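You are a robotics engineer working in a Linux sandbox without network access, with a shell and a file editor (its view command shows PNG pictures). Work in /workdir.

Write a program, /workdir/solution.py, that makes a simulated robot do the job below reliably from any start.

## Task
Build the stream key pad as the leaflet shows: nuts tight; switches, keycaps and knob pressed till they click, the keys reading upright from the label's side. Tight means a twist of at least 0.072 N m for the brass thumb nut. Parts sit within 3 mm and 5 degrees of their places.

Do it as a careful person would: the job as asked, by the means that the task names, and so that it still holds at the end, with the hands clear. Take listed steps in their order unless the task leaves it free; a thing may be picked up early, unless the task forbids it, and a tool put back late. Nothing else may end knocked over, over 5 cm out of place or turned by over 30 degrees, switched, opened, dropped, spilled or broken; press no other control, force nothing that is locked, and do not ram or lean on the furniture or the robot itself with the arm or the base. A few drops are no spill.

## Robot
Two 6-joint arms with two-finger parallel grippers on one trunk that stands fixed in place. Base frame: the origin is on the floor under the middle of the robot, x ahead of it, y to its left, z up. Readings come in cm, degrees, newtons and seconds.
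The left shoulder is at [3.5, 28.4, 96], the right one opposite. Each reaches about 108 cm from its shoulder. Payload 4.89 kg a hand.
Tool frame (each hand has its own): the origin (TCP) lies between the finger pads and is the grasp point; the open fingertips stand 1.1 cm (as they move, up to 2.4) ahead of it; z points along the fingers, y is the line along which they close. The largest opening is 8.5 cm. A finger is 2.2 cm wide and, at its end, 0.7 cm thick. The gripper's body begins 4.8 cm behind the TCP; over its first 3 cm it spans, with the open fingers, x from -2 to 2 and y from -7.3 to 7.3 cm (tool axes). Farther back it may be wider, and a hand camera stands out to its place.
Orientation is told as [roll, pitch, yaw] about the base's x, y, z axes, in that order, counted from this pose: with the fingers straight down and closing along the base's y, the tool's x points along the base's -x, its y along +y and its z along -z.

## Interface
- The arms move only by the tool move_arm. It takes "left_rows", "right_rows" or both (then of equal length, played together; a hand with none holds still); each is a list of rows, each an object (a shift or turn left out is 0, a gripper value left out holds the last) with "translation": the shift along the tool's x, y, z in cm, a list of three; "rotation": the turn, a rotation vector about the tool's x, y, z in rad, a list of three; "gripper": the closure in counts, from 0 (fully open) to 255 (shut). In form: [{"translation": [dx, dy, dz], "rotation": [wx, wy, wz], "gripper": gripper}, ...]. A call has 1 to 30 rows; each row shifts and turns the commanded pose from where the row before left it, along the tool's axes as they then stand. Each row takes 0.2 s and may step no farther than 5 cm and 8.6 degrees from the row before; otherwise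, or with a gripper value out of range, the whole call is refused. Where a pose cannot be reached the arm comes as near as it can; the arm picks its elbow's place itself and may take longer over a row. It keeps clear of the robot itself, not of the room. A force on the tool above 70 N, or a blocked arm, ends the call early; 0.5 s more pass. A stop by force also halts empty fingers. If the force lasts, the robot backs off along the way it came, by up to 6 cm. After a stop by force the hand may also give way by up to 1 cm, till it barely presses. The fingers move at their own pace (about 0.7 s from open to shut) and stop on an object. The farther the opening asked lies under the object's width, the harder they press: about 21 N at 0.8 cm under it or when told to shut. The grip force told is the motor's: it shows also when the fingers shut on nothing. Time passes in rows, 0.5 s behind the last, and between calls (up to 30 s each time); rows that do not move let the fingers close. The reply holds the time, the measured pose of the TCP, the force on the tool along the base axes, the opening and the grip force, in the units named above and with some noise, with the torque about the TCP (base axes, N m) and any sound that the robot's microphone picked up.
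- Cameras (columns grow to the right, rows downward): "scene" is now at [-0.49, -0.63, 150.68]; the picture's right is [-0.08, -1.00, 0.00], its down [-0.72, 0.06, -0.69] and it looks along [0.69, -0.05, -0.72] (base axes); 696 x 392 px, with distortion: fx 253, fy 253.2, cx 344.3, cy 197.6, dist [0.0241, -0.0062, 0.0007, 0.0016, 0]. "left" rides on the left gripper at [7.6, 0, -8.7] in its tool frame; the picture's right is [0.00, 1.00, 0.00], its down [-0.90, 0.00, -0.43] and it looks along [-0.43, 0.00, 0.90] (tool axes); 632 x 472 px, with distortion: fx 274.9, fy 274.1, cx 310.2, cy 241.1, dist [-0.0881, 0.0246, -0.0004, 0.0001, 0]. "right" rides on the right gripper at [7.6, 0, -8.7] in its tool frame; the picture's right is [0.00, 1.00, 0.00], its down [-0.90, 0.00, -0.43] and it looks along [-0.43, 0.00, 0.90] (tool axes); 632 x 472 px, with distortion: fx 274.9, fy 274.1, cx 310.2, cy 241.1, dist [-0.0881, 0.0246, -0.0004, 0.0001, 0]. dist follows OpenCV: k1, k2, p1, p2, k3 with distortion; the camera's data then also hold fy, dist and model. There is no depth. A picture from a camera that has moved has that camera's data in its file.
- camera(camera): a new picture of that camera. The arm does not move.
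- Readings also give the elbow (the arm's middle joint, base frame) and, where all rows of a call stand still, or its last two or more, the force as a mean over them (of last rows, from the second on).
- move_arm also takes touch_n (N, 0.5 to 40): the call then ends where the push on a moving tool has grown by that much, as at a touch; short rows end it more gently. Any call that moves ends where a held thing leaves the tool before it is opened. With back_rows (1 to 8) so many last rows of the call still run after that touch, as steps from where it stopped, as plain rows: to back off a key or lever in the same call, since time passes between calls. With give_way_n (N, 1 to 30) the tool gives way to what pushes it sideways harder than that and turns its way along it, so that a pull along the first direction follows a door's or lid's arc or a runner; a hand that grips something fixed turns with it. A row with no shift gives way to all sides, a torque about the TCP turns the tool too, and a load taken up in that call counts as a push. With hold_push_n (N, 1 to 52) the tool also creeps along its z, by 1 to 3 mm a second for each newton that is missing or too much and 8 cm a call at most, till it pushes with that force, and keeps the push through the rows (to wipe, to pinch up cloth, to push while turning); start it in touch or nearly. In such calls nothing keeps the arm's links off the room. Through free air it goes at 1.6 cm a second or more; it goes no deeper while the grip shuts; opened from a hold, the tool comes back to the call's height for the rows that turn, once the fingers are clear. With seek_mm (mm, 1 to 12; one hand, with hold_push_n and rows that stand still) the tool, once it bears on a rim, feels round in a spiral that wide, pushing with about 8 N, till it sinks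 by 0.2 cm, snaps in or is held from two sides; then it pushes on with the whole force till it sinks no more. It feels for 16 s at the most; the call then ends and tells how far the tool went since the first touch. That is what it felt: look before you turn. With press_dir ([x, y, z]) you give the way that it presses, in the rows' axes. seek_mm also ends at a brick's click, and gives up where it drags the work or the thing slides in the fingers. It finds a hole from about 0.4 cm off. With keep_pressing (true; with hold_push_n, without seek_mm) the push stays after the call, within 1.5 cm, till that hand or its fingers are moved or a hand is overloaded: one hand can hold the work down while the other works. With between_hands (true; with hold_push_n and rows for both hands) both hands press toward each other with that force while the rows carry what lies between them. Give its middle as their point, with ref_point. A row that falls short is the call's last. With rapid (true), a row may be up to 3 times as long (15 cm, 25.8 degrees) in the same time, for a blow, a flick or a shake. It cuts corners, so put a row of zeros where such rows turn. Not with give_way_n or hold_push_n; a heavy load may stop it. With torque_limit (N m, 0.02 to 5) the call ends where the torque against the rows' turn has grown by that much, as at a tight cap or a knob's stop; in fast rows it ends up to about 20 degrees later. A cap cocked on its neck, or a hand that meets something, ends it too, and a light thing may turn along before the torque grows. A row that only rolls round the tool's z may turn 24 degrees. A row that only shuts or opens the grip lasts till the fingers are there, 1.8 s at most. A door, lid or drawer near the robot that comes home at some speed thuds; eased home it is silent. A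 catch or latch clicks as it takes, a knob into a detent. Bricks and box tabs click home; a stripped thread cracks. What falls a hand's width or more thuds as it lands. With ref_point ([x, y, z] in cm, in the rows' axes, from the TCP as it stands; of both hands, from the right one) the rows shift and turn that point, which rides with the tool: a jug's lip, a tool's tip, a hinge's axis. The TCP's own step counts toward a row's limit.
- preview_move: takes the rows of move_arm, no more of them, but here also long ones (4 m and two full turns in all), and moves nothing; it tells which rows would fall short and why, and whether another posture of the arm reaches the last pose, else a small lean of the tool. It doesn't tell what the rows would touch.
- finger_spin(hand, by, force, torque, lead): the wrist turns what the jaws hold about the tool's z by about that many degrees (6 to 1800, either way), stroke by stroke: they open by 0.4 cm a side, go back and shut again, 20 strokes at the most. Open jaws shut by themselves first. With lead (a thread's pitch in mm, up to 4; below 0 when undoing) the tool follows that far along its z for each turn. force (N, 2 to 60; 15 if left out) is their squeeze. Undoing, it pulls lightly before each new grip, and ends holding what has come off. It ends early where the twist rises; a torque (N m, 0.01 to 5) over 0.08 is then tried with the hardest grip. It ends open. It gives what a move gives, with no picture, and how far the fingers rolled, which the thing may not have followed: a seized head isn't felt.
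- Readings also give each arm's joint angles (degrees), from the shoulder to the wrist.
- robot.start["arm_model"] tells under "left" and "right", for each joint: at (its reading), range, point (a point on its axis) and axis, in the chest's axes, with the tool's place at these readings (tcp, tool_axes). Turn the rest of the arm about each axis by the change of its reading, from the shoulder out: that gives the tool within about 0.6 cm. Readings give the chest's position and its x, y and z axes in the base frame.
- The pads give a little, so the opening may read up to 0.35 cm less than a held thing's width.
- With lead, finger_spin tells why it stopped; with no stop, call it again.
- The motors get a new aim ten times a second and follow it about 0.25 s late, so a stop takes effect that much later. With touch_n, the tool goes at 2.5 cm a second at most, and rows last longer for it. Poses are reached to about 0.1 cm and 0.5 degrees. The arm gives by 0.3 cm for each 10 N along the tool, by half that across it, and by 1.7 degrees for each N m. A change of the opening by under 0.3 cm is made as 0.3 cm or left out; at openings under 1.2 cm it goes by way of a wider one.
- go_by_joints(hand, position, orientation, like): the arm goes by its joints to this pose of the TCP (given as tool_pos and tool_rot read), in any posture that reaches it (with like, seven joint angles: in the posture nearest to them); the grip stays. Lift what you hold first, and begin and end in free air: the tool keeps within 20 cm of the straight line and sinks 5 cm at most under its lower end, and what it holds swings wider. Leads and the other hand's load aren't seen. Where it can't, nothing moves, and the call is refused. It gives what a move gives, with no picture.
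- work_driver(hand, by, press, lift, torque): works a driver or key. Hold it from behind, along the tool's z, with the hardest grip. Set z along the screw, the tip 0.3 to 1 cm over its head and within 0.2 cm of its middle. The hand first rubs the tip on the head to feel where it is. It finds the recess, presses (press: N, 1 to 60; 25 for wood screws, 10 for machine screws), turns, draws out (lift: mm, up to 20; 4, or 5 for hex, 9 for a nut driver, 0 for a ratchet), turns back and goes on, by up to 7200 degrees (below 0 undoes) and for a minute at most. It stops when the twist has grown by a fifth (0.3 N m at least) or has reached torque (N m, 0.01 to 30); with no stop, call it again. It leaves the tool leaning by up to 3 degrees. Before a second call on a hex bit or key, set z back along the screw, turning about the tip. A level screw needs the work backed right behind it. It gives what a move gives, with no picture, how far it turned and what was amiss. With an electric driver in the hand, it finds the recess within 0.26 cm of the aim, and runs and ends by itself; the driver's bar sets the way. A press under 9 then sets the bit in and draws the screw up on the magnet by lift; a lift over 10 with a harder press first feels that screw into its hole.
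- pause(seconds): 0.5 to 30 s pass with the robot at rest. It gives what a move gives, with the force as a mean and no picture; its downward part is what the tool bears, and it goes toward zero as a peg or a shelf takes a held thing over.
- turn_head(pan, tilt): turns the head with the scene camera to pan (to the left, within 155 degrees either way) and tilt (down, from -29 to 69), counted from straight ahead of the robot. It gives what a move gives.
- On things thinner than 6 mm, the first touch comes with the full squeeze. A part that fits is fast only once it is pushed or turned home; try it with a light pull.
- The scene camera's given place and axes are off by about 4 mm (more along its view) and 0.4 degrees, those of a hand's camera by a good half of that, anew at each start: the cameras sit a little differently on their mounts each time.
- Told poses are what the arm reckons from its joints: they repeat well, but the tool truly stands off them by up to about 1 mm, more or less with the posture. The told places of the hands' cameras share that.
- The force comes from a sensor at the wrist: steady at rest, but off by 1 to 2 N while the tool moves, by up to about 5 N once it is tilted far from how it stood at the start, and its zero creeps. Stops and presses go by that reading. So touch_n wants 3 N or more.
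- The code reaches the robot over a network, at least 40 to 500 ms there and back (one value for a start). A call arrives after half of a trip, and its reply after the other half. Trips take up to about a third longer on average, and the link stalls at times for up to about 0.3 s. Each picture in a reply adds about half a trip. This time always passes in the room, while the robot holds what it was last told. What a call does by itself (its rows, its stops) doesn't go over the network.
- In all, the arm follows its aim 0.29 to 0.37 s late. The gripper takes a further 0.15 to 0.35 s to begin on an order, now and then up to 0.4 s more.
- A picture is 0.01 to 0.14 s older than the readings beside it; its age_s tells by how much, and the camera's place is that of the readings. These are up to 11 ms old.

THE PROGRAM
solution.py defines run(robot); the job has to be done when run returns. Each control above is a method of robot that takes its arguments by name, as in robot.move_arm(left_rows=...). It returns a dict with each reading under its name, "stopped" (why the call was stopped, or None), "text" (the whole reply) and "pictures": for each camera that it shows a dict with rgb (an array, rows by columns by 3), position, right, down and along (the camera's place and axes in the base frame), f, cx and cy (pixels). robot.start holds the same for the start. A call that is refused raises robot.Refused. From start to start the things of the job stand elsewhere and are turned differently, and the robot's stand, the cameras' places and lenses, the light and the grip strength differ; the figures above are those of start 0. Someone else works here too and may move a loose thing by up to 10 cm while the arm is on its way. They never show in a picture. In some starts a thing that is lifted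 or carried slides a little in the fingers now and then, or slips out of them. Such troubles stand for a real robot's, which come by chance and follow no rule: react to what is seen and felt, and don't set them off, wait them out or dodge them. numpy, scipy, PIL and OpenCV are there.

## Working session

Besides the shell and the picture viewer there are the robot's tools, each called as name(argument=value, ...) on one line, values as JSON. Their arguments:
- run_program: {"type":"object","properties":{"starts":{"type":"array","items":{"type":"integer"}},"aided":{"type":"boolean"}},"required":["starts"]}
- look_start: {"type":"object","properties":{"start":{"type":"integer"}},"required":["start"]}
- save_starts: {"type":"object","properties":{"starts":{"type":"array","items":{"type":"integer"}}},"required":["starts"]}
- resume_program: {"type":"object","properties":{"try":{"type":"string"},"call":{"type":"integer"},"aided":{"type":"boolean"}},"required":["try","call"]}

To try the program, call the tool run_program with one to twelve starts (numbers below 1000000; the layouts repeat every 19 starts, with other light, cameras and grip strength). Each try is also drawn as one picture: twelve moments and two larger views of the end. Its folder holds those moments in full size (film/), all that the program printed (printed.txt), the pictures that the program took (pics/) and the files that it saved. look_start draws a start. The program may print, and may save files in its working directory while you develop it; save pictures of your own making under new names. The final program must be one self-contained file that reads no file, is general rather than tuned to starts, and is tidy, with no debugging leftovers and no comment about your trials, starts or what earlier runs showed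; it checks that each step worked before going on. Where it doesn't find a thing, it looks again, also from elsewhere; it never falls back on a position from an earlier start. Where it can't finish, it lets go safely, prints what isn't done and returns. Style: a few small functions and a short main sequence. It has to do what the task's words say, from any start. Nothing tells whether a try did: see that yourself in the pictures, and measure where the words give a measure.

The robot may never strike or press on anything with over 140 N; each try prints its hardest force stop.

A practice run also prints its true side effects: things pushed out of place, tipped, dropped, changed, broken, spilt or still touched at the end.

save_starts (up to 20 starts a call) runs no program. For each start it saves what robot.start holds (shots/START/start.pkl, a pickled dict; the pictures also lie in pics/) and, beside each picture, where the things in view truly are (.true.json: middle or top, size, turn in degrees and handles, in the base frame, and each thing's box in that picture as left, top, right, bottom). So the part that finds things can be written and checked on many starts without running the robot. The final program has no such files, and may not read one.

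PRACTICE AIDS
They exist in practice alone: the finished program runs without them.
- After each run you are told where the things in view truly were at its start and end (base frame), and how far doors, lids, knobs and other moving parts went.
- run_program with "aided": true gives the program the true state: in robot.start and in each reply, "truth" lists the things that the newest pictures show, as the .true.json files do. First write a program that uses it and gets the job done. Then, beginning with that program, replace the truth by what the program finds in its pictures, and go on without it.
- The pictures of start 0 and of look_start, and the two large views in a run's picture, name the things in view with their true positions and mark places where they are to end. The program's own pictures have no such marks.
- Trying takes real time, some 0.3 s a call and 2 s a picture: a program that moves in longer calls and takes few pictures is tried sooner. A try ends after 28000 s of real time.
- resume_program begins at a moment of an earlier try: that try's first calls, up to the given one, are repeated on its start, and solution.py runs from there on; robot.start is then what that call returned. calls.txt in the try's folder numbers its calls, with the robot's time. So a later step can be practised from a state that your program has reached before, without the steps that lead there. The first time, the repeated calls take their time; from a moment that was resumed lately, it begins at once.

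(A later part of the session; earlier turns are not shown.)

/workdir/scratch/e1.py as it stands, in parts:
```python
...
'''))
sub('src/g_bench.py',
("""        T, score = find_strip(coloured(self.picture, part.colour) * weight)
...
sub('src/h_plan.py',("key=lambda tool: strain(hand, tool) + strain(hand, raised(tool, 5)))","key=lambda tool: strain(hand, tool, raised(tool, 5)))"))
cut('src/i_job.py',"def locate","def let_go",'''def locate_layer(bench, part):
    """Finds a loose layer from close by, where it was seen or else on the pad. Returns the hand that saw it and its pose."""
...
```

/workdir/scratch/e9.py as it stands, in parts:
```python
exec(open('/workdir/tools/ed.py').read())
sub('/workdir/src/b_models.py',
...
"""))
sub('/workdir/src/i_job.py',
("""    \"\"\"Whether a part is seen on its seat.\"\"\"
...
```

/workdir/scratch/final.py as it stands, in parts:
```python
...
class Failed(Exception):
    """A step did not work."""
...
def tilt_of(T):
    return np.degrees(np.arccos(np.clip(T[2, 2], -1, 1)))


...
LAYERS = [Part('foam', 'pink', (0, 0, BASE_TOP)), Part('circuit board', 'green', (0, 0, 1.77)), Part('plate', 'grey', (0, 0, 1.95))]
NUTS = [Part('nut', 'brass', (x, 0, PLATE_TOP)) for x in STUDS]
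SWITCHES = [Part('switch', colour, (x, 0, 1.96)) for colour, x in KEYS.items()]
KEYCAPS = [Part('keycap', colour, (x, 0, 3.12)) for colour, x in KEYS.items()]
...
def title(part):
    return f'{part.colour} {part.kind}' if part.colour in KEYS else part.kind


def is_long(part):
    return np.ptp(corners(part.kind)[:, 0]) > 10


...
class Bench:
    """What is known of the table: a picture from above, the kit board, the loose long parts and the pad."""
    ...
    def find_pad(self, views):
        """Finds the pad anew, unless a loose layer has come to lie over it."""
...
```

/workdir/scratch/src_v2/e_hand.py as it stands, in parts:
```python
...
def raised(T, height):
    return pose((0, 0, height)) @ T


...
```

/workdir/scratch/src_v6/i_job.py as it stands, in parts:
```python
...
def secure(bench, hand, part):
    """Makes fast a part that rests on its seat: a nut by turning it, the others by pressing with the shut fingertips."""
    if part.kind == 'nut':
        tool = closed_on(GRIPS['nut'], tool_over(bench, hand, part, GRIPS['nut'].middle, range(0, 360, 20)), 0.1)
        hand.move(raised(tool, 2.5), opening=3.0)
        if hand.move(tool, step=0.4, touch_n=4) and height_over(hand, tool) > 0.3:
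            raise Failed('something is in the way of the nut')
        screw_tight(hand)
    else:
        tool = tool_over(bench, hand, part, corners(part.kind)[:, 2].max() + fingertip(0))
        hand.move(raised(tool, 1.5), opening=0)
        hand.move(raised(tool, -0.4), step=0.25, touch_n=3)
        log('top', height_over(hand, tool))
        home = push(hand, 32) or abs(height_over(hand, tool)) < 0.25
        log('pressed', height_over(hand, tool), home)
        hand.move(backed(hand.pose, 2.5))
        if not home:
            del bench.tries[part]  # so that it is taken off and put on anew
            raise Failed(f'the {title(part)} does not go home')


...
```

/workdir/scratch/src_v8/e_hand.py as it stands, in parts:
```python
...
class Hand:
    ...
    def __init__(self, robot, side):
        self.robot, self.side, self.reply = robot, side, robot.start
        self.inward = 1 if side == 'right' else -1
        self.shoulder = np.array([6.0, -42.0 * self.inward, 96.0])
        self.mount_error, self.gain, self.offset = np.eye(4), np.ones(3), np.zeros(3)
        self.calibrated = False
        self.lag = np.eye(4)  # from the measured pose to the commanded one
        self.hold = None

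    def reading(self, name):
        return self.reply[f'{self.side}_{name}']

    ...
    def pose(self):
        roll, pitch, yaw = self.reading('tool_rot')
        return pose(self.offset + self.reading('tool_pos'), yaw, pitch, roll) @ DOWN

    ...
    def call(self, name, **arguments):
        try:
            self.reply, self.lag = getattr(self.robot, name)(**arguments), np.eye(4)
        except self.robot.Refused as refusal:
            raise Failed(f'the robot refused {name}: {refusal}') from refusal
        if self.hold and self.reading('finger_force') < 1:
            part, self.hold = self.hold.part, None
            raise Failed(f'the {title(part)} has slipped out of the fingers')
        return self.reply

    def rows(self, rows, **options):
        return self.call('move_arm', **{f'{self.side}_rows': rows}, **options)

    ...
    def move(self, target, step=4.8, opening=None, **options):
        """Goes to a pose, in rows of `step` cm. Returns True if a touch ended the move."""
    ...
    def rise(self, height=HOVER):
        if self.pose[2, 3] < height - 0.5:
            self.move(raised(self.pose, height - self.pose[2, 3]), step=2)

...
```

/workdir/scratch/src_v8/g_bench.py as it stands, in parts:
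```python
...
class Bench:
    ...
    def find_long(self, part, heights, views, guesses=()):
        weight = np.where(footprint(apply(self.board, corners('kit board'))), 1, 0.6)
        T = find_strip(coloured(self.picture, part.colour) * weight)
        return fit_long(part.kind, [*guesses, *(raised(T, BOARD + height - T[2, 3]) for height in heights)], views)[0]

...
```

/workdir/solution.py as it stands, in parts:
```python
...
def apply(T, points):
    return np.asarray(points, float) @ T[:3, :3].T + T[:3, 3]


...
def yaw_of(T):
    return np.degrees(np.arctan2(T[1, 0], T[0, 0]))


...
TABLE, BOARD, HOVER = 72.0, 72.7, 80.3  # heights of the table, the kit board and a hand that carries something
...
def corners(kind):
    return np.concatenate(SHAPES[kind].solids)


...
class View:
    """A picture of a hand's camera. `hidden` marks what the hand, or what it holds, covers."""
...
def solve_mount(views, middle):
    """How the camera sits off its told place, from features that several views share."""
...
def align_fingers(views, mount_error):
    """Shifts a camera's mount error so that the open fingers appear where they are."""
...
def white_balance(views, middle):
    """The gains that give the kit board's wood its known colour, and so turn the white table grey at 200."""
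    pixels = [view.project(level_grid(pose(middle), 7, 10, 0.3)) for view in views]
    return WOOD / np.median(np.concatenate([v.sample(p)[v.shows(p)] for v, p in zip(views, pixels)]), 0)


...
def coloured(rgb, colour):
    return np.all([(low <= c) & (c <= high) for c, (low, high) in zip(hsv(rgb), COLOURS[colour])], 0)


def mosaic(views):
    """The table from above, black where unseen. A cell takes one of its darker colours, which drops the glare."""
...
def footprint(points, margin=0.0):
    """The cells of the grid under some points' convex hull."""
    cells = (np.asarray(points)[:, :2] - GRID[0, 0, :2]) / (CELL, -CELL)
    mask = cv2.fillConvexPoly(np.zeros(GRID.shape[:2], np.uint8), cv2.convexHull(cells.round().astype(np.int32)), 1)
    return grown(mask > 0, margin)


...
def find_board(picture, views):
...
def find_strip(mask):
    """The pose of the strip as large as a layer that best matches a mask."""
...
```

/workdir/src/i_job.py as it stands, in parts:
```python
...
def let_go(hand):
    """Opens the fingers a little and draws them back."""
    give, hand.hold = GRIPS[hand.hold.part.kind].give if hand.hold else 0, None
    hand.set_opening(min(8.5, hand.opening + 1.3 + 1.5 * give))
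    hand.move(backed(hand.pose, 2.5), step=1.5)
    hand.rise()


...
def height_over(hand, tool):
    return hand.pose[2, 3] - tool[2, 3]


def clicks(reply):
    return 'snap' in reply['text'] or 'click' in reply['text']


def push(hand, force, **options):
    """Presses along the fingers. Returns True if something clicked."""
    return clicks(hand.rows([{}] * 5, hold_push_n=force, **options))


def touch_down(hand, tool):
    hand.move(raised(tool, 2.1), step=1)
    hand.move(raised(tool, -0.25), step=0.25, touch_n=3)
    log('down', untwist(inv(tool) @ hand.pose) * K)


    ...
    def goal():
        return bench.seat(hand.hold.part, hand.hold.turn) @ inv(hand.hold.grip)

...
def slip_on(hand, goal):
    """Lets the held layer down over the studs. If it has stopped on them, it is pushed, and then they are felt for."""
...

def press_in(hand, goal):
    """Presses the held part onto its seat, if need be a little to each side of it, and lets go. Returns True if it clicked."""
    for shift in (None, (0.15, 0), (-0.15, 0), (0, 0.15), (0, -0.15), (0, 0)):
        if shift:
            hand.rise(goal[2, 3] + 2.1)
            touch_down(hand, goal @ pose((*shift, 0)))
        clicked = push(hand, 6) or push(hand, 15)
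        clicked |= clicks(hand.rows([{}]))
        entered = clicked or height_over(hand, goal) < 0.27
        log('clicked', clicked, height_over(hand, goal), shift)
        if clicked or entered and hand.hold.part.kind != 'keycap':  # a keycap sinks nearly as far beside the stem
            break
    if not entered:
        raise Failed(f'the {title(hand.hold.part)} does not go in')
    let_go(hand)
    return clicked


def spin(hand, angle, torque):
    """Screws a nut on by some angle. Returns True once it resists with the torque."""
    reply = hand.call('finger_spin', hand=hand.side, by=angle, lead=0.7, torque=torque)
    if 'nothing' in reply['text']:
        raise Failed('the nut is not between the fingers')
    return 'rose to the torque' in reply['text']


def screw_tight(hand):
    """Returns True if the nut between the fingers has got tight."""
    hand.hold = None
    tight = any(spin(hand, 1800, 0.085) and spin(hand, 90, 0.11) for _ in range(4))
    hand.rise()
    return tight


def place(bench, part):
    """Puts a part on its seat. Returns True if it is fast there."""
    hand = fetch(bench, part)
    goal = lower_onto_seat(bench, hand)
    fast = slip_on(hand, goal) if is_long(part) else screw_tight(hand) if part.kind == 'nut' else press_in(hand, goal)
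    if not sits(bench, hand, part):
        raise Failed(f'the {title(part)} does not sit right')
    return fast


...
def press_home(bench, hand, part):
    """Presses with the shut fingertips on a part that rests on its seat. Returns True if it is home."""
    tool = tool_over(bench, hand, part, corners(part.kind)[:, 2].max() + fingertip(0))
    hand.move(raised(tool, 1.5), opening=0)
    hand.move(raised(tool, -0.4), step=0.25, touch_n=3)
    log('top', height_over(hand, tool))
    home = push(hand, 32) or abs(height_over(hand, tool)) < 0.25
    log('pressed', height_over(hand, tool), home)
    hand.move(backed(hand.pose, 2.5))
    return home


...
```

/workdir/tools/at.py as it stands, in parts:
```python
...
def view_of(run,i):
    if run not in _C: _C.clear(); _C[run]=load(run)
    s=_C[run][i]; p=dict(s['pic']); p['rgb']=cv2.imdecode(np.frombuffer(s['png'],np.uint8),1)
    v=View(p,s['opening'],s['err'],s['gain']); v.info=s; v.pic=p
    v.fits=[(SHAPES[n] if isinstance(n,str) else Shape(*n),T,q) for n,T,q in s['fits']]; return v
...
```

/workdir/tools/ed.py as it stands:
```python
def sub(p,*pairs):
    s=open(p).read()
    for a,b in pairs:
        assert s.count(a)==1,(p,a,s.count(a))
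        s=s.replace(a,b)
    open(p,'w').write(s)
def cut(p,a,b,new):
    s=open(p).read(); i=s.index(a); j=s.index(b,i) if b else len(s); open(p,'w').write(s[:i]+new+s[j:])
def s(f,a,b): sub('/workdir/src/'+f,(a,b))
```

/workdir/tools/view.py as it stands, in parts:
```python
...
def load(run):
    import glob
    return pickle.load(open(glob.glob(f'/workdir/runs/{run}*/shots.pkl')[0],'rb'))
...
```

```bash
cd /workdir; sed -n 1,110p src/c_vision.py; sed -n 1,37p src/b_models.py; sed -n 60,113p src/b_models.py; cat tools/at.py | head -40
```

```text
# ---------------------------------------------------------------- pictures and model fitting

class View:
    """A picture of a hand's camera. `hidden` marks what the hand, or what it holds, covers."""

    def __init__(self, picture, opening, mount_error, gain):
        self.rgb = (picture['rgb'] * gain).astype(np.float32)
        self.focal = np.array([picture['f'], picture['fy']])
        self.centre = np.array([picture['cx'], picture['cy']])
        self.dist = np.array(picture['dist'], float)
        self.told = pose(picture['position'])
        self.told[:3, :3] = Rotation.from_matrix(np.c_[picture['right'], picture['down'], picture['along']]).as_matrix()
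        self.tool = self.told @ inv(MOUNT)
        self.pose = self.told @ mount_error
        self.hidden = self.silhouette(hand_solids(opening), self.tool)

    def project(self, points):
        c = (np.asarray(points, float) - self.pose[:3, 3]) @ self.pose[:3, :3]
        x, y = np.moveaxis(c[..., :2] / np.maximum(c[..., 2:], 0.3), -1, 0)
        r = np.minimum(x * x + y * y, 3.0)
        k1, k2, p1, p2 = self.dist[:4]
        k = 1 + r * (k1 + r * k2)
        bent = [x * k + 2 * p1 * x * y + p2 * (r + 2 * x * x), y * k + p1 * (r + 2 * y * y) + 2 * p2 * x * y]
        return np.stack(bent, -1) * self.focal + self.centre

    def rays(self, pixels):
        """Unit directions in the camera's own axes."""
        flat = (np.reshape(pixels, (-1, 1, 2)) - self.centre) / self.focal
        d = np.c_[cv2.undistortPoints(flat, np.eye(3), self.dist)[:, 0], np.ones(len(flat))]
        return d / norm(d, axis=1)[:, None]

    def on_level(self, pixels, z):
        d = self.rays(pixels) @ self.pose[:3, :3].T
        return self.pose[:3, 3] + d * (z - self.pose[2, 3]) / np.minimum(d[:, 2:], -1e-3)

    def sample(self, pixels, image=None):
        u, v = np.moveaxis(pixels.astype(np.float32), -1, 0)
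        return cv2.remap(self.rgb if image is None else image, u, v, cv2.INTER_CUBIC, borderMode=cv2.BORDER_REPLICATE)

    def shows(self, pixels):
        size = np.array(self.hidden.shape[::-1])
        at = np.clip(pixels, 0, size - 1).astype(int)
        return ((pixels > 4) & (pixels < size - 5)).all(-1) & (self.hidden[at[..., 1], at[..., 0]] == 0)

    def silhouette(self, solids, T):
        mask = np.zeros(self.rgb.shape[:2], np.uint8)
        for solid in solids:
            hull = cv2.convexHull(self.project(apply(T, solid)).round().astype(np.int32))
            cv2.fillConvexPoly(mask, hull, 1)
            cv2.polylines(mask, [hull], True, 1, 7)
        return mask

    def without(self, solids, T, but=()):
        """This view with what some solids cover marked as hidden."""
        view = copy(self)
        view.hidden = self.hidden | (self.silhouette(solids, T) > self.silhouette(but, T))
        return view


def steady_view(views):
    """The last of some views, showing clearly only what is the same in all: the hand and what it holds."""
    view = copy(views[-1])
    view.rgb = np.median([v.rgb for v in views], 0)
    return view


def outline(shape, T, view):
    """Points along the edges of a shape that the view should show, and the edges' directions (part's frame)."""
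    def flat(points):
        c = apply(inv(view.pose) @ T, points)
        return c[:, :2] / np.maximum(c[:, 2:], 0.3) * view.focal

    loops = [s[cv2.convexHull(flat(s).astype(np.float32), returnPoints=False).ravel()] for s in shape.solids] + list(shape.rims)
    levels = [(s[:, 2].min() + s[:, 2].max()) / 2 for s in (*shape.solids, *shape.rims)]
    eye = (inv(T) @ view.pose)[2, 3]
    points, directions = [], []
    for loop, level in zip(loops, levels):
        sides = np.roll(loop, -1, 0) - loop
        length = norm(flat(loop + sides) - flat(loop), axis=1)
        ends = np.r_[0, np.cumsum(length)]
        along = np.arange(1, ends[-1], max(2, ends[-1] / 120))
        i = np.searchsorted(ends, along) - 1
        p = loop[i] + ((along - ends[i]) / length[i])[:, None] * sides[i]
        keep = (length[i] < 8) | (np.minimum(along - ends[i], ends[i + 1] - along) > 1.5)
        for cover, cover_level in zip(loops[:len(shape.solids)], levels):
            if (cover_level - level) * (eye - level) > 0:
                corners = flat(cover)
                d = np.roll(corners, -1, 0) - corners
                out = np.c_[d[:, 1], -d[:, 0]] / (norm(d, axis=1)[:, None] + 1e-9)
                keep &= ((flat(p)[:, None] - corners) * out).sum(2).max(1) > 0.3
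        points.append(p[keep])
        directions.append(sides[i][keep] / norm(sides[i][keep], axis=1)[:, None])
    return np.concatenate(points), np.concatenate(directions)


def find_edges(shape, T, view, reach):
    """For each outline point in view: the nearest clear edge in the picture, its normal and its weight."""
    points, directions = outline(shape, T, view)
    seen = view.shows(view.project(apply(T, points)))
    points, directions = points[seen], directions[seen]
    if not len(points):
        return points, np.zeros((0, 2)), np.zeros((0, 2)), np.zeros(0)
    pixels = view.project(apply(T, points))
    along = view.project(apply(T, points + 0.01 * directions)) - pixels
    along /= norm(along, axis=1)[:, None] + 1e-12
    normal = along[:, ::-1] * [1, -1]
    steps = np.arange(-reach - 1, reach + 1.01, 0.5)
    line = pixels[:, None] + steps[:, None] * normal[:, None]


# ---------------------------------------------------------------- the kit and the hand

TABLE, BOARD, HOVER = 72.0, 72.7, 80.3  # heights of the table, the kit board and a hand that carries something
STUDS, KEYS, SHAFT = (-7.4, 7.4), {'red': -4.6, 'blue': -2.1, 'yellow': 0.4}, 4.1
BASE_TOP, PLATE_TOP, STUD_TOP = 1.4, 2.45, 3.0

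Shape = namedtuple('Shape', 'solids rims', defaults=[()])  # convex solids, and loops drawn on top faces
Part = namedtuple('Part', 'kind colour seat')  # the seat is its place on the finished pad


def stud_holes(diameter, z):
    return [circle(diameter, z, x) for x in STUDS]


SHAPES = {
    'kit board': Shape([block(60, 30, -0.7, 0)]),
    'rails': Shape([block(0.8, 22, 0, 0.8, x) + (0, 1.5, 0) for x in (-16, -25)]),
    'base': Shape([np.r_[block(17.17, 5.27, 0.4, 1.26), block(16.89, 5.55, 0.4, 1.26), block(16.89, 5.27, 0.26, BASE_TOP)]]
                  + [drum(0.45, BASE_TOP, STUD_TOP, x) for x in STUDS]),
    'foam': Shape([block(16.76, 4.76, 0, 0.4)], stud_holes(0.6, 0.4)),
    'circuit board': Shape([block(16.76, 4.76, 0, 0.16), block(1.15, 1.15, 0.16, 0.8, SHAFT), drum(0.6, 0.8, 1.8, SHAFT)],
                           stud_holes(0.63, 0.16)),
    'plate': Shape([block(16.8, 4.8, 0, 0.5)], stud_holes(0.59, 0.5) + [circle(1.8, 0.5, SHAFT), rectangle(16.8, 4.8, 0.5)]
                   + [rectangle(1.41, 1.41, 0.5, x) for x in KEYS.values()]),
    'nut': Shape([np.r_[drum(1.85, 0.47, 1.18), drum(1.69, 0.41, 1.27)], drum(1.25, 0, 0.41)],
                 [circle(0.52, 1.27), circle(0.52, 0)]),
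    'switch': Shape([taper((1.36, 0.56), (1.48, 0.7), (1.48, 0.95), (1.22, 1.18)), taper((0.34, 1.18), (0.34, 1.53)),
                     taper((1.56, 0.5), (1.56, 0.56)), taper((1.13, 0), (1.34, 0.13), (1.34, 0.5))]),
    'keycap': Shape([taper((1.73, 0), (1.57, 0.87), (1.44, 0.95))]),
    'knob': Shape([np.r_[drum(2.14, 0, 1.52), circle(2.02, 1.66)]], [circle(1.82, 1.66)]),
}
SYMMETRY = {'base': 180, 'foam': 180, 'circuit board': 360, 'plate': 360, 'nut': 0, 'switch': 90, 'keycap': 360, 'knob': 0}

# width between the fingers, height of the grip's middle, how far the fingertips go past it, how far the part gives
Grip = namedtuple('Grip', 'width middle depth give', defaults=[0])
FINGER = np.array([(-1.07, 4.25, -2.43), (-1.07, 4.25, 1.07), (0.88, 4.25, 1.07), (0.88, 5.08, 1.07), (0.88, 5.08, -2.43),
                   (0.88, 4.55, -2.43), (0.88, 4.55, 1.07), (0.88, 4.55, -2.43)])  # an open finger's edges, in the tool frame


def corners(kind):
    return np.concatenate(SHAPES[kind].solids)


def title(part):
    return f'{part.colour} {part.kind}' if part.colour in KEYS else part.kind


def is_long(part):
    return np.ptp(corners(part.kind)[:, 0]) > 10


def top_of(parts):
    return [part for part in [BASE] + parts if is_long(part)][-1]


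def thickness(part):
    return SHAPES[part.kind].solids[0][:, 2].max()


def stack(parts):
    """The shape of the base with some parts on it, without the edges that are easily taken for one another."""
    top = top_of(parts)
    if top == BASE:
        return SHAPES['base']
    height = top.seat[2] + thickness(top)
    solids = [rectangle(16.8, 4.8, height)] + [drum(0.45, height, STUD_TOP, x) for x in STUDS]
    solids += [] if top.kind == 'plate' else SHAPES['base'].solids[:1]
    solids += [piece + part.seat for part in parts[parts.index(top):] for piece in SHAPES[part.kind].solids[part == top:3]]
    rims = [rim + part.seat for part in parts[parts.index(top):] for rim in SHAPES[part.kind].rims if np.ptp(rim[:, 0]) < 10]
    return Shape(solids, rims)


def fingertip(opening):
    """How far the fingertips stand ahead of the TCP."""
    return np.sqrt(5.715 ** 2 - (opening / 2 - 0.55) ** 2) - 3.305


def hand_solids(opening):
    """Pads, links and body of a gripper, in its tool frame."""
    y, z = opening / 2, fingertip(opening)
    pad = [(1.1, y, z), (1.1, y + 0.75, z), (1.1, y, z - 3.8), (1.1, y + 1.35, z - 0.7), (1.1, y + 1.4, z - 3.8)]
    link = [(1.95, y + 0.2, z - 4.3), (1.95, y + 0.9, z - 3.5), (1.4, y + 3.1, z - 4.5), (1.4, y + 3.6, z - 5.5),
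            (1.95, 0.5, -8.0), (1.0, 5.0 + y / 2, -7.5)]
    solids = [np.array([(a * px, side * py, pz) for px, py, pz in part for a in (1, -1)])
              for part in (pad, link) for side in (1, -1)]
    return solids + [np.r_[block(4.0, 4.0, -8.0, -5.2), block(6.5, 7.5, -8.0, -7.0)]]


@cache
# at.py zoom box cols run:pattern:nth:back ...   shows the shot(s) taken before the nth log line that matches
exec(open('/workdir/tools/dev.py').read())
import re
def shot_before(run, pat, nth, back=0):
    L=open(glob.glob(f'/workdir/runs/{run}*/log.txt')[0]).read().split('\n'); last=None; n=0
    for l in L:
        m=re.match(r'  #\d+ shot (\d+)',l)
        if m: last=int(m[1])
        elif re.search(pat,l):
            if n==nth: return last-back
            n+=1
_C={}
def view_of(run,i):
    if run not in _C: _C.clear(); _C[run]=load(run)
    s=_C[run][i]; p=dict(s['pic']); p['rgb']=cv2.imdecode(np.frombuffer(s['png'],np.uint8),1)
    v=View(p,s['opening'],s['err'],s['gain']); v.info=s; v.pic=p
    v.fits=[(SHAPES[n] if isinstance(n,str) else Shape(*n),T,q) for n,T,q in s['fits']]; return v
if sys.argv[0].endswith('at.py'):
    k=float(sys.argv[1]); box=tuple(int(a) for a in sys.argv[2].split(',')); ims=[]; names=[]
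    for a in sys.argv[4:]:
        run,pat,nth,back=a.split(':'); i=shot_before(run,pat,int(nth),int(back)); v=view_of(run,i)
        ims.append(shot(v,k,box,last=1,fits=not os.environ.get('NOFIT'))); names.append(f'{run[-2:]} #{i}')
    sheet(ims,int(sys.argv[3]),'/workdir/scratch/a.png',names)
```

```bash
cd /workdir; cat > scratch/t89.py <<'E'
import json,glob,sys,pickle
exec(open('/workdir/solution.py').read())
P='/workdir/runs/027_start150/pics/'
num=lambda f:int(f.split('/')[-1].split('_')[0])
fs=sorted((f for f in glob.glob(P+'*.png') if 'scene' not in f and num(f)>0),key=num)
cams=[int(l.split()[0]) for l in open('/workdir/runs/027_start150/calls.txt') if l.split()[-1]=='camera']
def pic(f):
    p=json.load(open(f[:-4]+'.json')); p['rgb']=cv2.imread(f)[...,::-1].copy(); return p
side=lambda f:'left' if 'left' in f else 'right'
cal={}
for s in ('left','right'):
    vs=[View(pic(f),8.5,np.eye(4),np.ones(3)) for f in [f for f in fs if side(f)==s][:8]]
    middle=np.array((73,-5*(1 if s=='right' else -1),BOARD))
    cal[s]=(align_fingers(vs,solve_mount(vs,middle)),white_balance(vs,middle))
surveys=[];cur=[]
for f,c in zip(fs,cams):
    p=json.load(open(f[:-4]+'.json'))
    if c>520 and p['position'][2]>101: cur.append(f)
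    if len(cur)==10: surveys.append(cur); cur=[]
print(len(surveys))
pickle.dump((cal,surveys),open('/workdir/scratch/s150.pkl','wb'))
ims=[]
for sv in surveys[:3]:
    views=[View(pic(f),8.5,*cal[side(f)]) for f in sv]
    m=mosaic(views); B=find_board(m,views)
    w=np.where(footprint(apply(B,corners('kit board'))),1,0.6)
    T=find_strip(coloured(m,'grey')*w); print(T[:3,3],yaw_of(T))
    ims.append(np.hstack([m.clip(0,255)[...,::-1],np.dstack([coloured(m,'grey')*w*255]*3),np.dstack([coloured(m,'wood')*255]*3)]))
cv2.imwrite('/workdir/scratch/a.png',np.vstack(ims[:2]).astype(np.uint8))
E
time python3 scratch/t89.py
```

```text
11
[62.2 29.  73.1] 87.0
[62.4 24.8 73.1] 87.0
[ 97.  -13.6  73.1] 89.99999999999999
real	0m6.360s
user	0m6.532s
sys	0m0.372s
```

View /workdir/scratch/a.png

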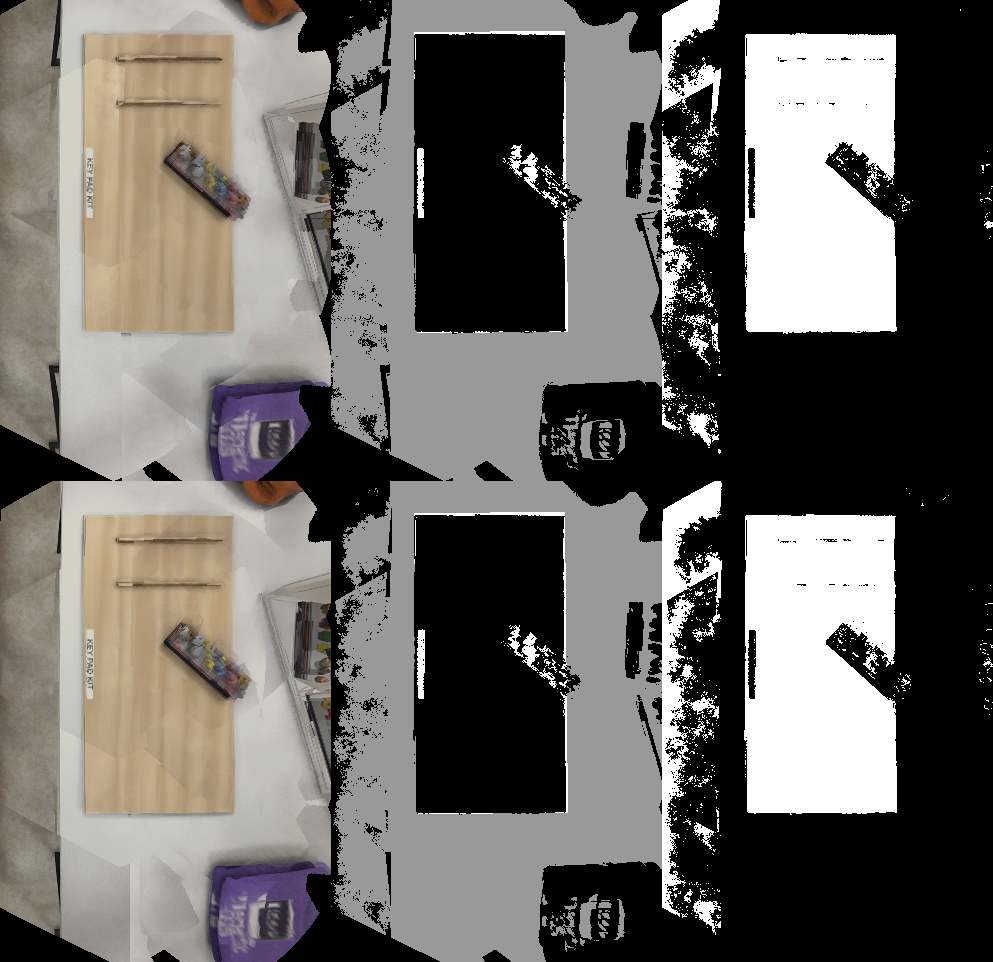

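```bash
cd /workdir; cat > scratch/e2.py <<'E'
exec(open('/workdir/tools/ed.py').read())
s('g_bench.py','''        weight = np.where(footprint(apply(self.board, corners('kit board'))), 1, 0.6)
        T = find_strip(coloured(self.picture, part.colour) * weight)
''','''        on_board = footprint(apply(self.board, corners('kit board')))
        if part.kind == 'plate' and part in self.mounted:  # the keys hide its colour, but no other long thing is left
            T = find_strip(on_board & ~coloured(self.picture, 'wood'))
        else:
            T = find_strip(coloured(self.picture, part.colour) * np.where(on_board, 1, 0.6))
''')
s('e_hand.py','''        self.hold = None

    def reading''','''        self.hold = None
        self.clicked = False  # whether a click has been heard since the hand last set a part on its seat

    def reading''')
s('e_hand.py','''        if self.hold and self.reading('finger_force') < 1:''','''        self.clicked |= 'snap' in self.reply['text'] or 'click' in self.reply['text']
        if self.hold and self.reading('finger_force') < 1:''')
cut('/workdir/src/i_job.py','def clicks(reply):','def touch_down(hand, tool):','''def push(hand, force, **options):
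    """Presses along the fingers, unless the part under them has clicked home already."""
    if not hand.clicked:
        hand.rows([{}] * 5, hold_push_n=force, **options)
    log('pushed', force, hand.clicked, hand.pose[2, 3])


''')
s('i_job.py','''    hand.move(raised(tool, 2.1), step=1)
    hand.move(raised(tool, -0.25), step=0.25, touch_n=3)
    log('down\'''','''    hand.move(raised(tool, 2.1), step=1)
    hand.clicked = False
    hand.move(raised(tool, -0.25), step=0.25, touch_n=3)
    log('down\'''')
E
python3 scratch/e2.py; grep -n "push(hand\|clicks(" src/*.py; grep -h "heard" runs/026_*/log.txt | sed 's/.*heard/heard/' | sort | uniq -c | sort -rn | head; grep -h "seek_mm" runs/02[146]_*/log.txt | cut -c1-700 | sed -n '1,40p' | sed 's/.*went since/went since/' | cut -c1-330
```

```text
src/i_job.py:275:def push(hand, force, **options):
src/i_job.py:309:            push(hand, 8, **options)
src/i_job.py:323:        clicked = push(hand, 6) or push(hand, 15)
src/i_job.py:324:        clicked |= clicks(hand.rows([{}]))
src/i_job.py:376:    home = push(hand, 32) or abs(height_over(hand, tool)) < 0.25
     78 heard: snap
      1 heard: snap / stopped in row 5 (right hand): it sank and bears again,or is held from two sides; the commanded pose is now the measured one
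      1 heard: snap / stopped in row 5 (left hand): it sank and bears again,or is held from two sides; the commanded pose is now the measured one
      1 heard: snap / stopped in row 10 (right hand): touch
went since the first touch: [-0.11,0.08,-0.56] / stopped in row 5 (left hand): it sank and bears again,or is held from two sides; the commanded pose is now the measured one
went since the first touch: [-0.03,-0.25,0.02] / heard: pop / stopped in row 5 (right hand): it sank and bears again,or is held from two sides; the commanded pose is now the measured one
went since the first touch: [-0.02,0.03,-0.1] / heard: snap / stopped in row 5 (right hand): it sank and bears again,or is held from two sides; the commanded pose is now the measured one
went since the first touch: [0.02,0.04,-0.1] / heard: snap / stopped in row 5 (right hand): it sank and bears again,or is held from two sides; the commanded pose is now the measured one
went since the first touch: [-0.01,0.01,-0.5] / stopped in row 5 (left hand): it sank and bears again,or is held from two sides; the commanded pose is now the measured one
went since the first touch: [-0.07,0.08,-0.17]
went since the first touch: [0.04,0.08,-0.08]
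went since the first touch: [-0.08,-0.1,-0.04]
went since the first touch: [0.01,0.05,-0.07]
went since the first touch: [0.33,-0.14,0.02]
went since the first touch: [-0.18,-0.01,0.05]
went since the first touch: [-0.38,-0.48,-0.06]
went since the first touch: [-0.17,0.04,-0.17]
went since the first touch: [0.05,-0.04,-0.05]
went since the first touch: [-0.03,0.02,-0.04]
went since the first touch: [0.08,0.03,-0.1]
went since the first touch: [-0.02,0.03,-0.04]
went since the first touch: [-0.07,-0.05,-0.34] / heard: snap / stopped in row 5 (right hand): it sank and bears again,or is held from two sides; the commanded pose is now the measured one
went since the first touch: [-0.01,-0.01,-0.47] / stopped in row 5 (right hand): it sank and bears again,or is held from two sides; the commanded pose is now the measured one
went since the first touch: [-0.24,0.07,0.03] / heard: pop / stopped in row 5 (left hand): it sank and bears again,or is held from two sides; the commanded pose is now the measured one
went since the first touch: [0.23,0.32,0.0] / stopped in row 5 (left hand): it sank and bears again,or is held from two sides; the commanded pose is now the measured one
went since the first touch: [-0.42,-0.1,-0.35] / stopped in row 5 (left hand): it sank and bears again,or is held from two sides; the commanded pose is now the measured one
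went since the first touch: [-0.12,0.01,-0.35] / heard: snap / stopped in row 5 (left hand): it sank and bears again,or is held from two sides; the commanded pose is now the measured one
went since the first touch: [0.01,0.02,-0.1] / heard: snap / stopped in row 5 (left hand): it sank and bears again,or is held from two sides; the commanded pose is now the measured one
went since the first touch: [-0.05,-0.03,-0.48] / stopped in row 5 (right hand): it sank and bears again,or is held from two sides; the commanded pose is now the measured one
went since the first touch: [0.07,0.06,-0.1] / heard: snap / stopped in row 5 (right hand): it sank and bears again,or is held from two sides; the commanded pose is now the measured one
went since the first touch: [-0.05,0.08,-0.69] / stopped in row 5 (left hand): it sank and bears again,or is held from two sides; the commanded pose is now the measured one
went since the first touch: [-0.11,-0.05,-0.47] / stopped in row 5 (right hand): it sank and bears again,or is held from two sides; the commanded pose is now the measured one
went since the first touch: [-0.14,-0.25,0.02] / stopped in row 5 (right hand): it sank and bears again,or is held from two sides; the commanded pose is now the measured one
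went since the first touch: [-0.1,0.02,-1.55] / stopped in row 5 (left hand): it sank and bears again,or is held from two sides; the commanded pose is now the measured one
went since the first touch: [-0.08,-0.07,-1.37] / stopped in row 5 (left hand): it sank and bears again,or is held from two sides; the commanded pose is now the measured one
went since the first touch: [-0.3,-0.26,-0.23] / stopped in row 5 (right hand): it sank and bears again,or is held from two sides; the commanded pose is now the measured one
went since the first touch: [-0.07,-0.08,-0.52] / stopped in row 5 (right hand): it sank and bears again,or is held from two sides; the commanded pose is now the measured one
went since the first touch: [-0.2,-0.09,-0.65] / stopped in row 5 (left hand): it sank and bears again,or is held from two sides; the commanded pose is now the measured one
went since the first touch: [-0.03,-0.04,-0.5] / stopped in row 5 (right hand): it sank and bears again,or is held from two sides; the commanded pose is now the measured one
went since the first touch: [-0.03,0.18,-1.27] / stopped in row 5 (left hand): it sank and bears again,or is held from two sides; the commanded pose is now the measured one
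```

```bash
cd /workdir; grep -B8 -A10 -h "heard: snap / stopped in row 10" runs/02[146]_*/log.txt | cut -c1-190 | head -70
```

```text
  #397 shot 121
  #398 994.2 r  [70.27,1.29,80.2] [0.1,-0.1,-60.1] F[0.0,0.4,0.7] Tz0.0 w1.44 23.6 
  #399 shot 122
track [0.28, -0.13, 0.15, 0.0, -0.0, -1.05] 0.68 z 72.85
  #400 997.4 r  [74.54,3.42,80.11] [0.0,-0.1,-61.2] F[-0.3,0.0,0.7] Tz-0.02 w1.44 23.8 
  #401 shot 123
held [0.03, 0.0, -0.0, -0.0, 1.16, 0.0] 0.97 1.44
  #402 998.7 r  [74.62,3.54,79.93] [0.0,-0.1,-61.2] F[0.0,0.0,1.1] Tz-0.01 w1.44 24.0 
  #403 1001.3 r {'touch_n': 3} [74.56,3.5,77.81] [-0.1,0.0,-61.2] F[0.6,-0.7,-5.4] Tz-0.03 w1.44 24.1 heard: snap / stopped in row 10 (right hand): touch
down [0.04, -0.04, -0.0, 0.1, 0.0, 0.04]
  #404 1003.1 r {'hold_push_n': 6} [74.6,3.54,77.82] [0.0,0.0,-61.1] F[-2.8,-1.6,6.6] Tz0.01 w1.44 23.9 
pushed 0.01
  #405 1004.9 r {'hold_push_n': 15} [74.61,3.54,77.82] [0.0,-0.1,-61.1] F[-5.1,-2.7,14.2] Tz0.01 w1.44 24.3 
  #406 1005.8 r  [74.61,3.54,77.82] [0.0,-0.1,-61.1] F[-4.8,-2.7,14.0] Tz0.01 w1.44 24.0 
clicked False 0.01
  #407 1007.8 r  [74.61,3.54,77.82] [0.0,0.0,-61.1] F[0.3,0.4,0.7] Tz-0.03 w2.76 0.0 
  #408 1009.2 r  [74.61,3.53,79.46] [0.0,0.0,-61.1] F[0.2,0.3,0.5] Tz-0.01 w2.76 0.0 
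  #409 1010.4 r  [74.59,3.53,80.31] [0.0,0.0,-61.1] F[0.6,-0.1,0.3] Tz-0.03 w2.76 0.1 
  #410 1011.7 r  [78.95,5.91,80.17] [-0.1,0.0,-61.1] F[-0.2,0.0,0.6] Tz-0.02 w3.05 0.0 
```

```bash
cd /workdir; cat > scratch/e2.py <<'E'
exec(open('/workdir/tools/ed.py').read())
cut('/workdir/src/i_job.py','def push(hand, force, **options):','def touch_down(hand, tool):','''def push(hand, force, **options):
    hand.rows([{}] * 5, hold_push_n=force, **options)
    log('pushed', force, hand.clicked, hand.pose[2, 3])


''')
cut('/workdir/src/i_job.py','def press_in(hand, goal):','def spin(hand, angle, torque):','''def press_in(hand, goal):
    """Presses the held switch or knob in, feeling for the way if it has stopped on a rim. Returns True if it clicked."""
    push(hand, 6)
    if not hand.clicked and height_over(hand, goal) > 0.27:
        push(hand, 10, seek_mm=3)
        if not hand.clicked and height_over(hand, goal) > 0.27 and 'it sank' not in hand.reply['text']:
            raise Failed(f'the {title(hand.hold.part)} does not go in')
    push(hand, 15)
    let_go(hand)
    return hand.clicked


def press_on(hand, goal):
    """Presses the held keycap on till it clicks, if need be a little to each side. Feeling round would pull the switch out."""
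    for shift in (None, (0.15, 0), (-0.15, 0), (0, 0.15), (0, -0.15), (0, 0)):
        if shift:
            hand.rise(goal[2, 3] + 2.1)
            touch_down(hand, goal @ pose((*shift, 0)))
        push(hand, 6)
        push(hand, 20 if shift else 15)
        hand.rows([{'translation': [0, 0, -0.7]}, {}])  # no late click may come while the cap is lifted
        log('clicked', hand.clicked, height_over(hand, goal), shift)
        if hand.clicked:
            let_go(hand)
            return True
    raise Failed(f'the {title(hand.hold.part)} does not go on')


''')
s('i_job.py','''    fast = slip_on(hand, goal) if is_long(part) else screw_tight(hand) if part.kind == 'nut' else press_in(hand, goal)
''','''    if part.kind == 'nut':
        fast = screw_tight(hand)
    else:
        fast = (slip_on if is_long(part) else press_on if part.kind == 'keycap' else press_in)(hand, goal)
''')
s('i_job.py','''    hand.move(raised(tool, -0.4), step=0.25, touch_n=3)
    log('top', height_over(hand, tool))
    home = push(hand, 32) or abs(height_over(hand, tool)) < 0.25
''','''    hand.clicked = False
    hand.move(raised(tool, -0.4), step=0.25, touch_n=3)
    push(hand, 32)
    home = hand.clicked or abs(height_over(hand, tool)) < 0.25
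''')
s('e_hand.py','since the hand last set a part on its seat','since the hand last came down on a seat')
E
python3 scratch/e2.py; python3 tools/final.py; grep -n "clicks(\|clicked" solution.py
cat > scratch/t90.py <<'E'
import json,glob,sys,pickle,types,time
exec(open('/workdir/solution.py').read())
cal,surveys=pickle.load(open('/workdir/scratch/s150.pkl','rb'))
def pic(f):
    p=json.load(open(f[:-4]+'.json')); p['rgb']=cv2.imread(f)[...,::-1].copy(); return p
side=lambda f:'left' if 'left' in f else 'right'
for sv in surveys:
    views=[View(pic(f),8.5,*cal[side(f)]) for f in sv]
    b=Bench.__new__(Bench); b.picture=mosaic(views); b.board=find_board(b.picture,views); b.loose={}
    b.mounted=LAYERS+NUTS+SWITCHES+KEYCAPS; b.pad=pose((78.4,6,72.7),105); b.ready=True
    b.find_pad(views); print(b.pad[:3,3].round(1),round(yaw_of(b.pad)),round(tilt_of(b.pad)),b.ready)
E
time python3 scratch/t90.py
```

```text
1694 lines
736:        self.clicked = False  # whether a click has been heard since the hand last came down on a seat
781:        self.clicked |= 'snap' in self.reply['text'] or 'click' in self.reply['text']
1503:    hand.clicked = False
1535:    """Presses the held switch or knob in, feeling for the way if it has stopped on a rim. Returns True if it clicked."""
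1537:    if not hand.clicked and height_over(hand, goal) > 0.27:
1539:        if not hand.clicked and height_over(hand, goal) > 0.27 and 'it sank' not in hand.reply['text']:
1543:    return hand.clicked
1555:        if hand.clicked:
1603:    hand.clicked = False
1606:    home = hand.clicked or abs(height_over(hand, tool)) < 0.25
[88.6  8.1 72.9] 138 0 False
[88.7  8.  72.9] 138 0 False
[88.7  8.2 72.9] 138 0 False
[88.7  8.  72.9] 138 0 False
[88.6  8.  72.9] 138 0 False
[88.7  8.1 72.9] 138 0 False
[88.8  8.1 72.9] 138 0 False
[88.6  8.1 72.9] 138 0 False
[88.7  8.  72.9] 138 0 False
[88.7  8.1 72.9] 138 0 False
[88.7  8.  72.9] 138 0 False
real	0m29.826s
user	0m29.304s
sys	0m0.503s
```

```bash
cd /workdir; python3 - <<'E'
import glob,re
for f in sorted(glob.glob('runs/02[146]_*/log.txt')):
    L=open(f).read().split('\n'); cur=None; ev={}
    for i,l in enumerate(L):
        m=re.search(r'grasp (\w+ ?\w*) (left|right)',l)
        if m: cur=m.group(1)
        if 'heard' in l and ('snap' in l or 'click' in l):
            o=re.search(r"\{.*?\}",l); ev.setdefault(cur,[]).append(re.sub(r"[^\d,tsk]",'',o.group(0).replace('hold_push_n','').replace('touch_n','t').replace('seek_mm','sk')) if o else 'plain')
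    print(f[5:17],'  '.join(f"{k.replace('switch','sw').replace('keycap','kc')}:{'/'.join(v)}" for k,v in ev.items()))
E
```

```text
021_start114 red sw:15  blue sw:15  yellow sw:15  red kc:15  blue kc:15  yellow kc:15  knob:32
021_start115 
021_start116 red sw:15  blue sw:15  yellow sw:15  red kc:15  blue kc:15  yellow kc:15  knob:32
021_start117 red sw:15  blue sw:15  yellow sw:15  red kc:15  blue kc:15  yellow kc:15  knob:32
021_start118 red sw:15  blue sw:15  yellow sw:15  red kc:15  blue kc:15  yellow kc:6  knob:32
021_start119 red sw:plain  blue sw:15  yellow sw:15  red kc:15  blue kc:15  yellow kc:15  knob:32
021_start120 red sw:15  blue sw:15  yellow sw:15  red kc:15  blue kc:10,sk3  yellow kc:15  knob:32
021_start121 red sw:15  blue sw:15  yellow sw:15  red kc:10,sk3  blue kc:15  yellow kc:15  knob:32
021_start122 blue sw:15  yellow sw:plain
021_start123 red sw:15  blue sw:15  yellow sw:10,sk3  red kc:15  blue kc:15  yellow kc:15  knob:32
021_start124 red sw:15  blue sw:plain  yellow sw:15  red kc:15  blue kc:15  yellow kc:15  knob:32
021_start125 red sw:15  blue sw:15  yellow sw:15  red kc:15  blue kc:15  yellow kc:15  knob:32
024_start126 
024_start127 red sw:15  blue sw:15  yellow sw:15  red kc:6  blue kc:32  yellow kc:15  knob:32
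024_start128 red sw:32  blue sw:15  yellow sw:15  red kc:6
024_start129 red sw:15  blue sw:15  yellow sw:15  red kc:15  blue kc:15  yellow kc:15  knob:32
024_start130 
024_start131 red sw:10,sk3  blue sw:32  yellow sw:32  red kc:15  blue kc:15  yellow kc:15  knob:32
024_start132 
024_start133 
026_start134 red sw:15  blue sw:15  yellow sw:t3  red kc:15  blue kc:15  yellow kc:10,sk3  knob:32
026_start135 red sw:15  blue sw:15  yellow sw:15  red kc:15  blue kc:15  yellow kc:15  knob:32
026_start136 red sw:15  blue sw:15  yellow sw:15  red kc:10,sk3  blue kc:15  yellow kc:15  knob:32
026_start137 red sw:15  blue sw:15  yellow sw:32  red kc:15  blue kc:15  yellow kc:15  knob:32
026_start138 red sw:15  blue sw:32  yellow sw:plain  red kc:15  blue kc:15  yellow kc:15  knob:32
026_start139 red sw:15  blue sw:15  yellow sw:15  red kc:15  blue kc:15  yellow kc:15  knob:32
026_start140 red sw:15  blue sw:15  yellow sw:15  red kc:15  blue kc:15  yellow kc:15  knob:32
026_start141 red sw:plain  blue sw:32  yellow sw:15  red kc:15  blue kc:15  yellow kc:15  knob:32
026_start142 red sw:15  blue sw:15  yellow sw:15  red kc:15  blue kc:15  yellow kc:15  knob:32
026_start143 red sw:15  blue sw:15  yellow sw:15  red kc:15  blue kc:15  yellow kc:15  knob:32
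026_start144 red sw:32  blue sw:15  yellow sw:plain  red kc:15
026_start145 red sw:15  blue sw:15  yellow sw:15  red kc:15  blue kc:15  yellow kc:15  knob:32
```

```bash
cd /workdir; cat > scratch/t91.py <<'E'
exec(open('/workdir/tools/at.py').read())
n=0
for run in sorted(glob.glob('/workdir/runs/026_*/log.txt')):
    name=run.split('/')[-2]; L=open(run).read().split('\n'); plate=False; cur=[]; pad=None; done=0
    for i,l in enumerate(L):
        if l.startswith('sits plate'): plate=True
        m=re.match(r'pad \[([-\d.]+), ([-\d.]+).*y([-\d.]+)',l)
        if m: pad=[float(x) for x in m.groups()]
        m=re.match(r'  #\d+ shot (\d+)',l)
        if m:
            z=re.search(r'\[[-\d.]+,[-\d.]+,([-\d.]+)\]',L[i-1])
            cur=cur+[int(m[1])] if z and float(z[1])>95 else []
            if len(cur)==10 and plate and done<2:
                views=[view_of(name,k) for k in cur]; pic=mosaic(views); B=find_board(pic,views)
                on=footprint(apply(B,corners('kit board')))
                T=find_strip(on&~coloured(pic,'wood')); O=find_strip(coloured(pic,'grey')*np.where(on,1,0.6))
                print(name,pad,'new',T[:2,3].round(1),round(yaw_of(T)),'old',O[:2,3].round(1),round(yaw_of(O)),flush=True); cur=[]; done+=1
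E
time timeout 200 python3 scratch/t91.py
```

```text
026_start134 [74.36, 3.87, -60.0] new [74.6  3.6] 120 old [75.   4.4] 117
026_start134 [74.36, 3.87, -60.0] new [74.6  3.8] 120 old [62.2 25.8] 90
026_start135 [73.44, 2.98, -105.2] new [73.   2.4] 75 old [73.4  1.8] 75
026_start136 [75.4, -6.07, -120.2] new [75.6 -6. ] 60 old [76.2 -6.2] 60
026_start137 [75.59, -6.57, 45.2] new [75.6 -6.8] 45 old [76.2 -6.8] 48
026_start137 [75.59, -6.57, 45.2] new [75.8 -6.6] 45 old [ 62.  -32.4] 90
026_start140 [72.03, -3.24, 15.0] new [72.4 -3. ] 15 old [72.8 -3.4] 15
026_start140 [72.03, -3.24, 15.0] new [72.2 -3. ] 15 old [72.6 -3.4] 15
026_start144 [77.35, -9.27, -120.0] new [77.2 -8.8] 60 old [77.8 -8.8] 57
026_start144 [77.35, -9.27, -120.0] new [77.  -8.8] 60 old [77.4 -9.2] 60
026_start145 [79.86, -5.74, 70.8] new [80.  -5.8] 72 old [80.6 -5.8] 69
026_start145 [79.86, -5.74, 70.8] new [80.  -5.6] 69 old [80.6 -5.8] 69
real	0m18.122s
user	0m18.032s
sys	0m0.481s
```

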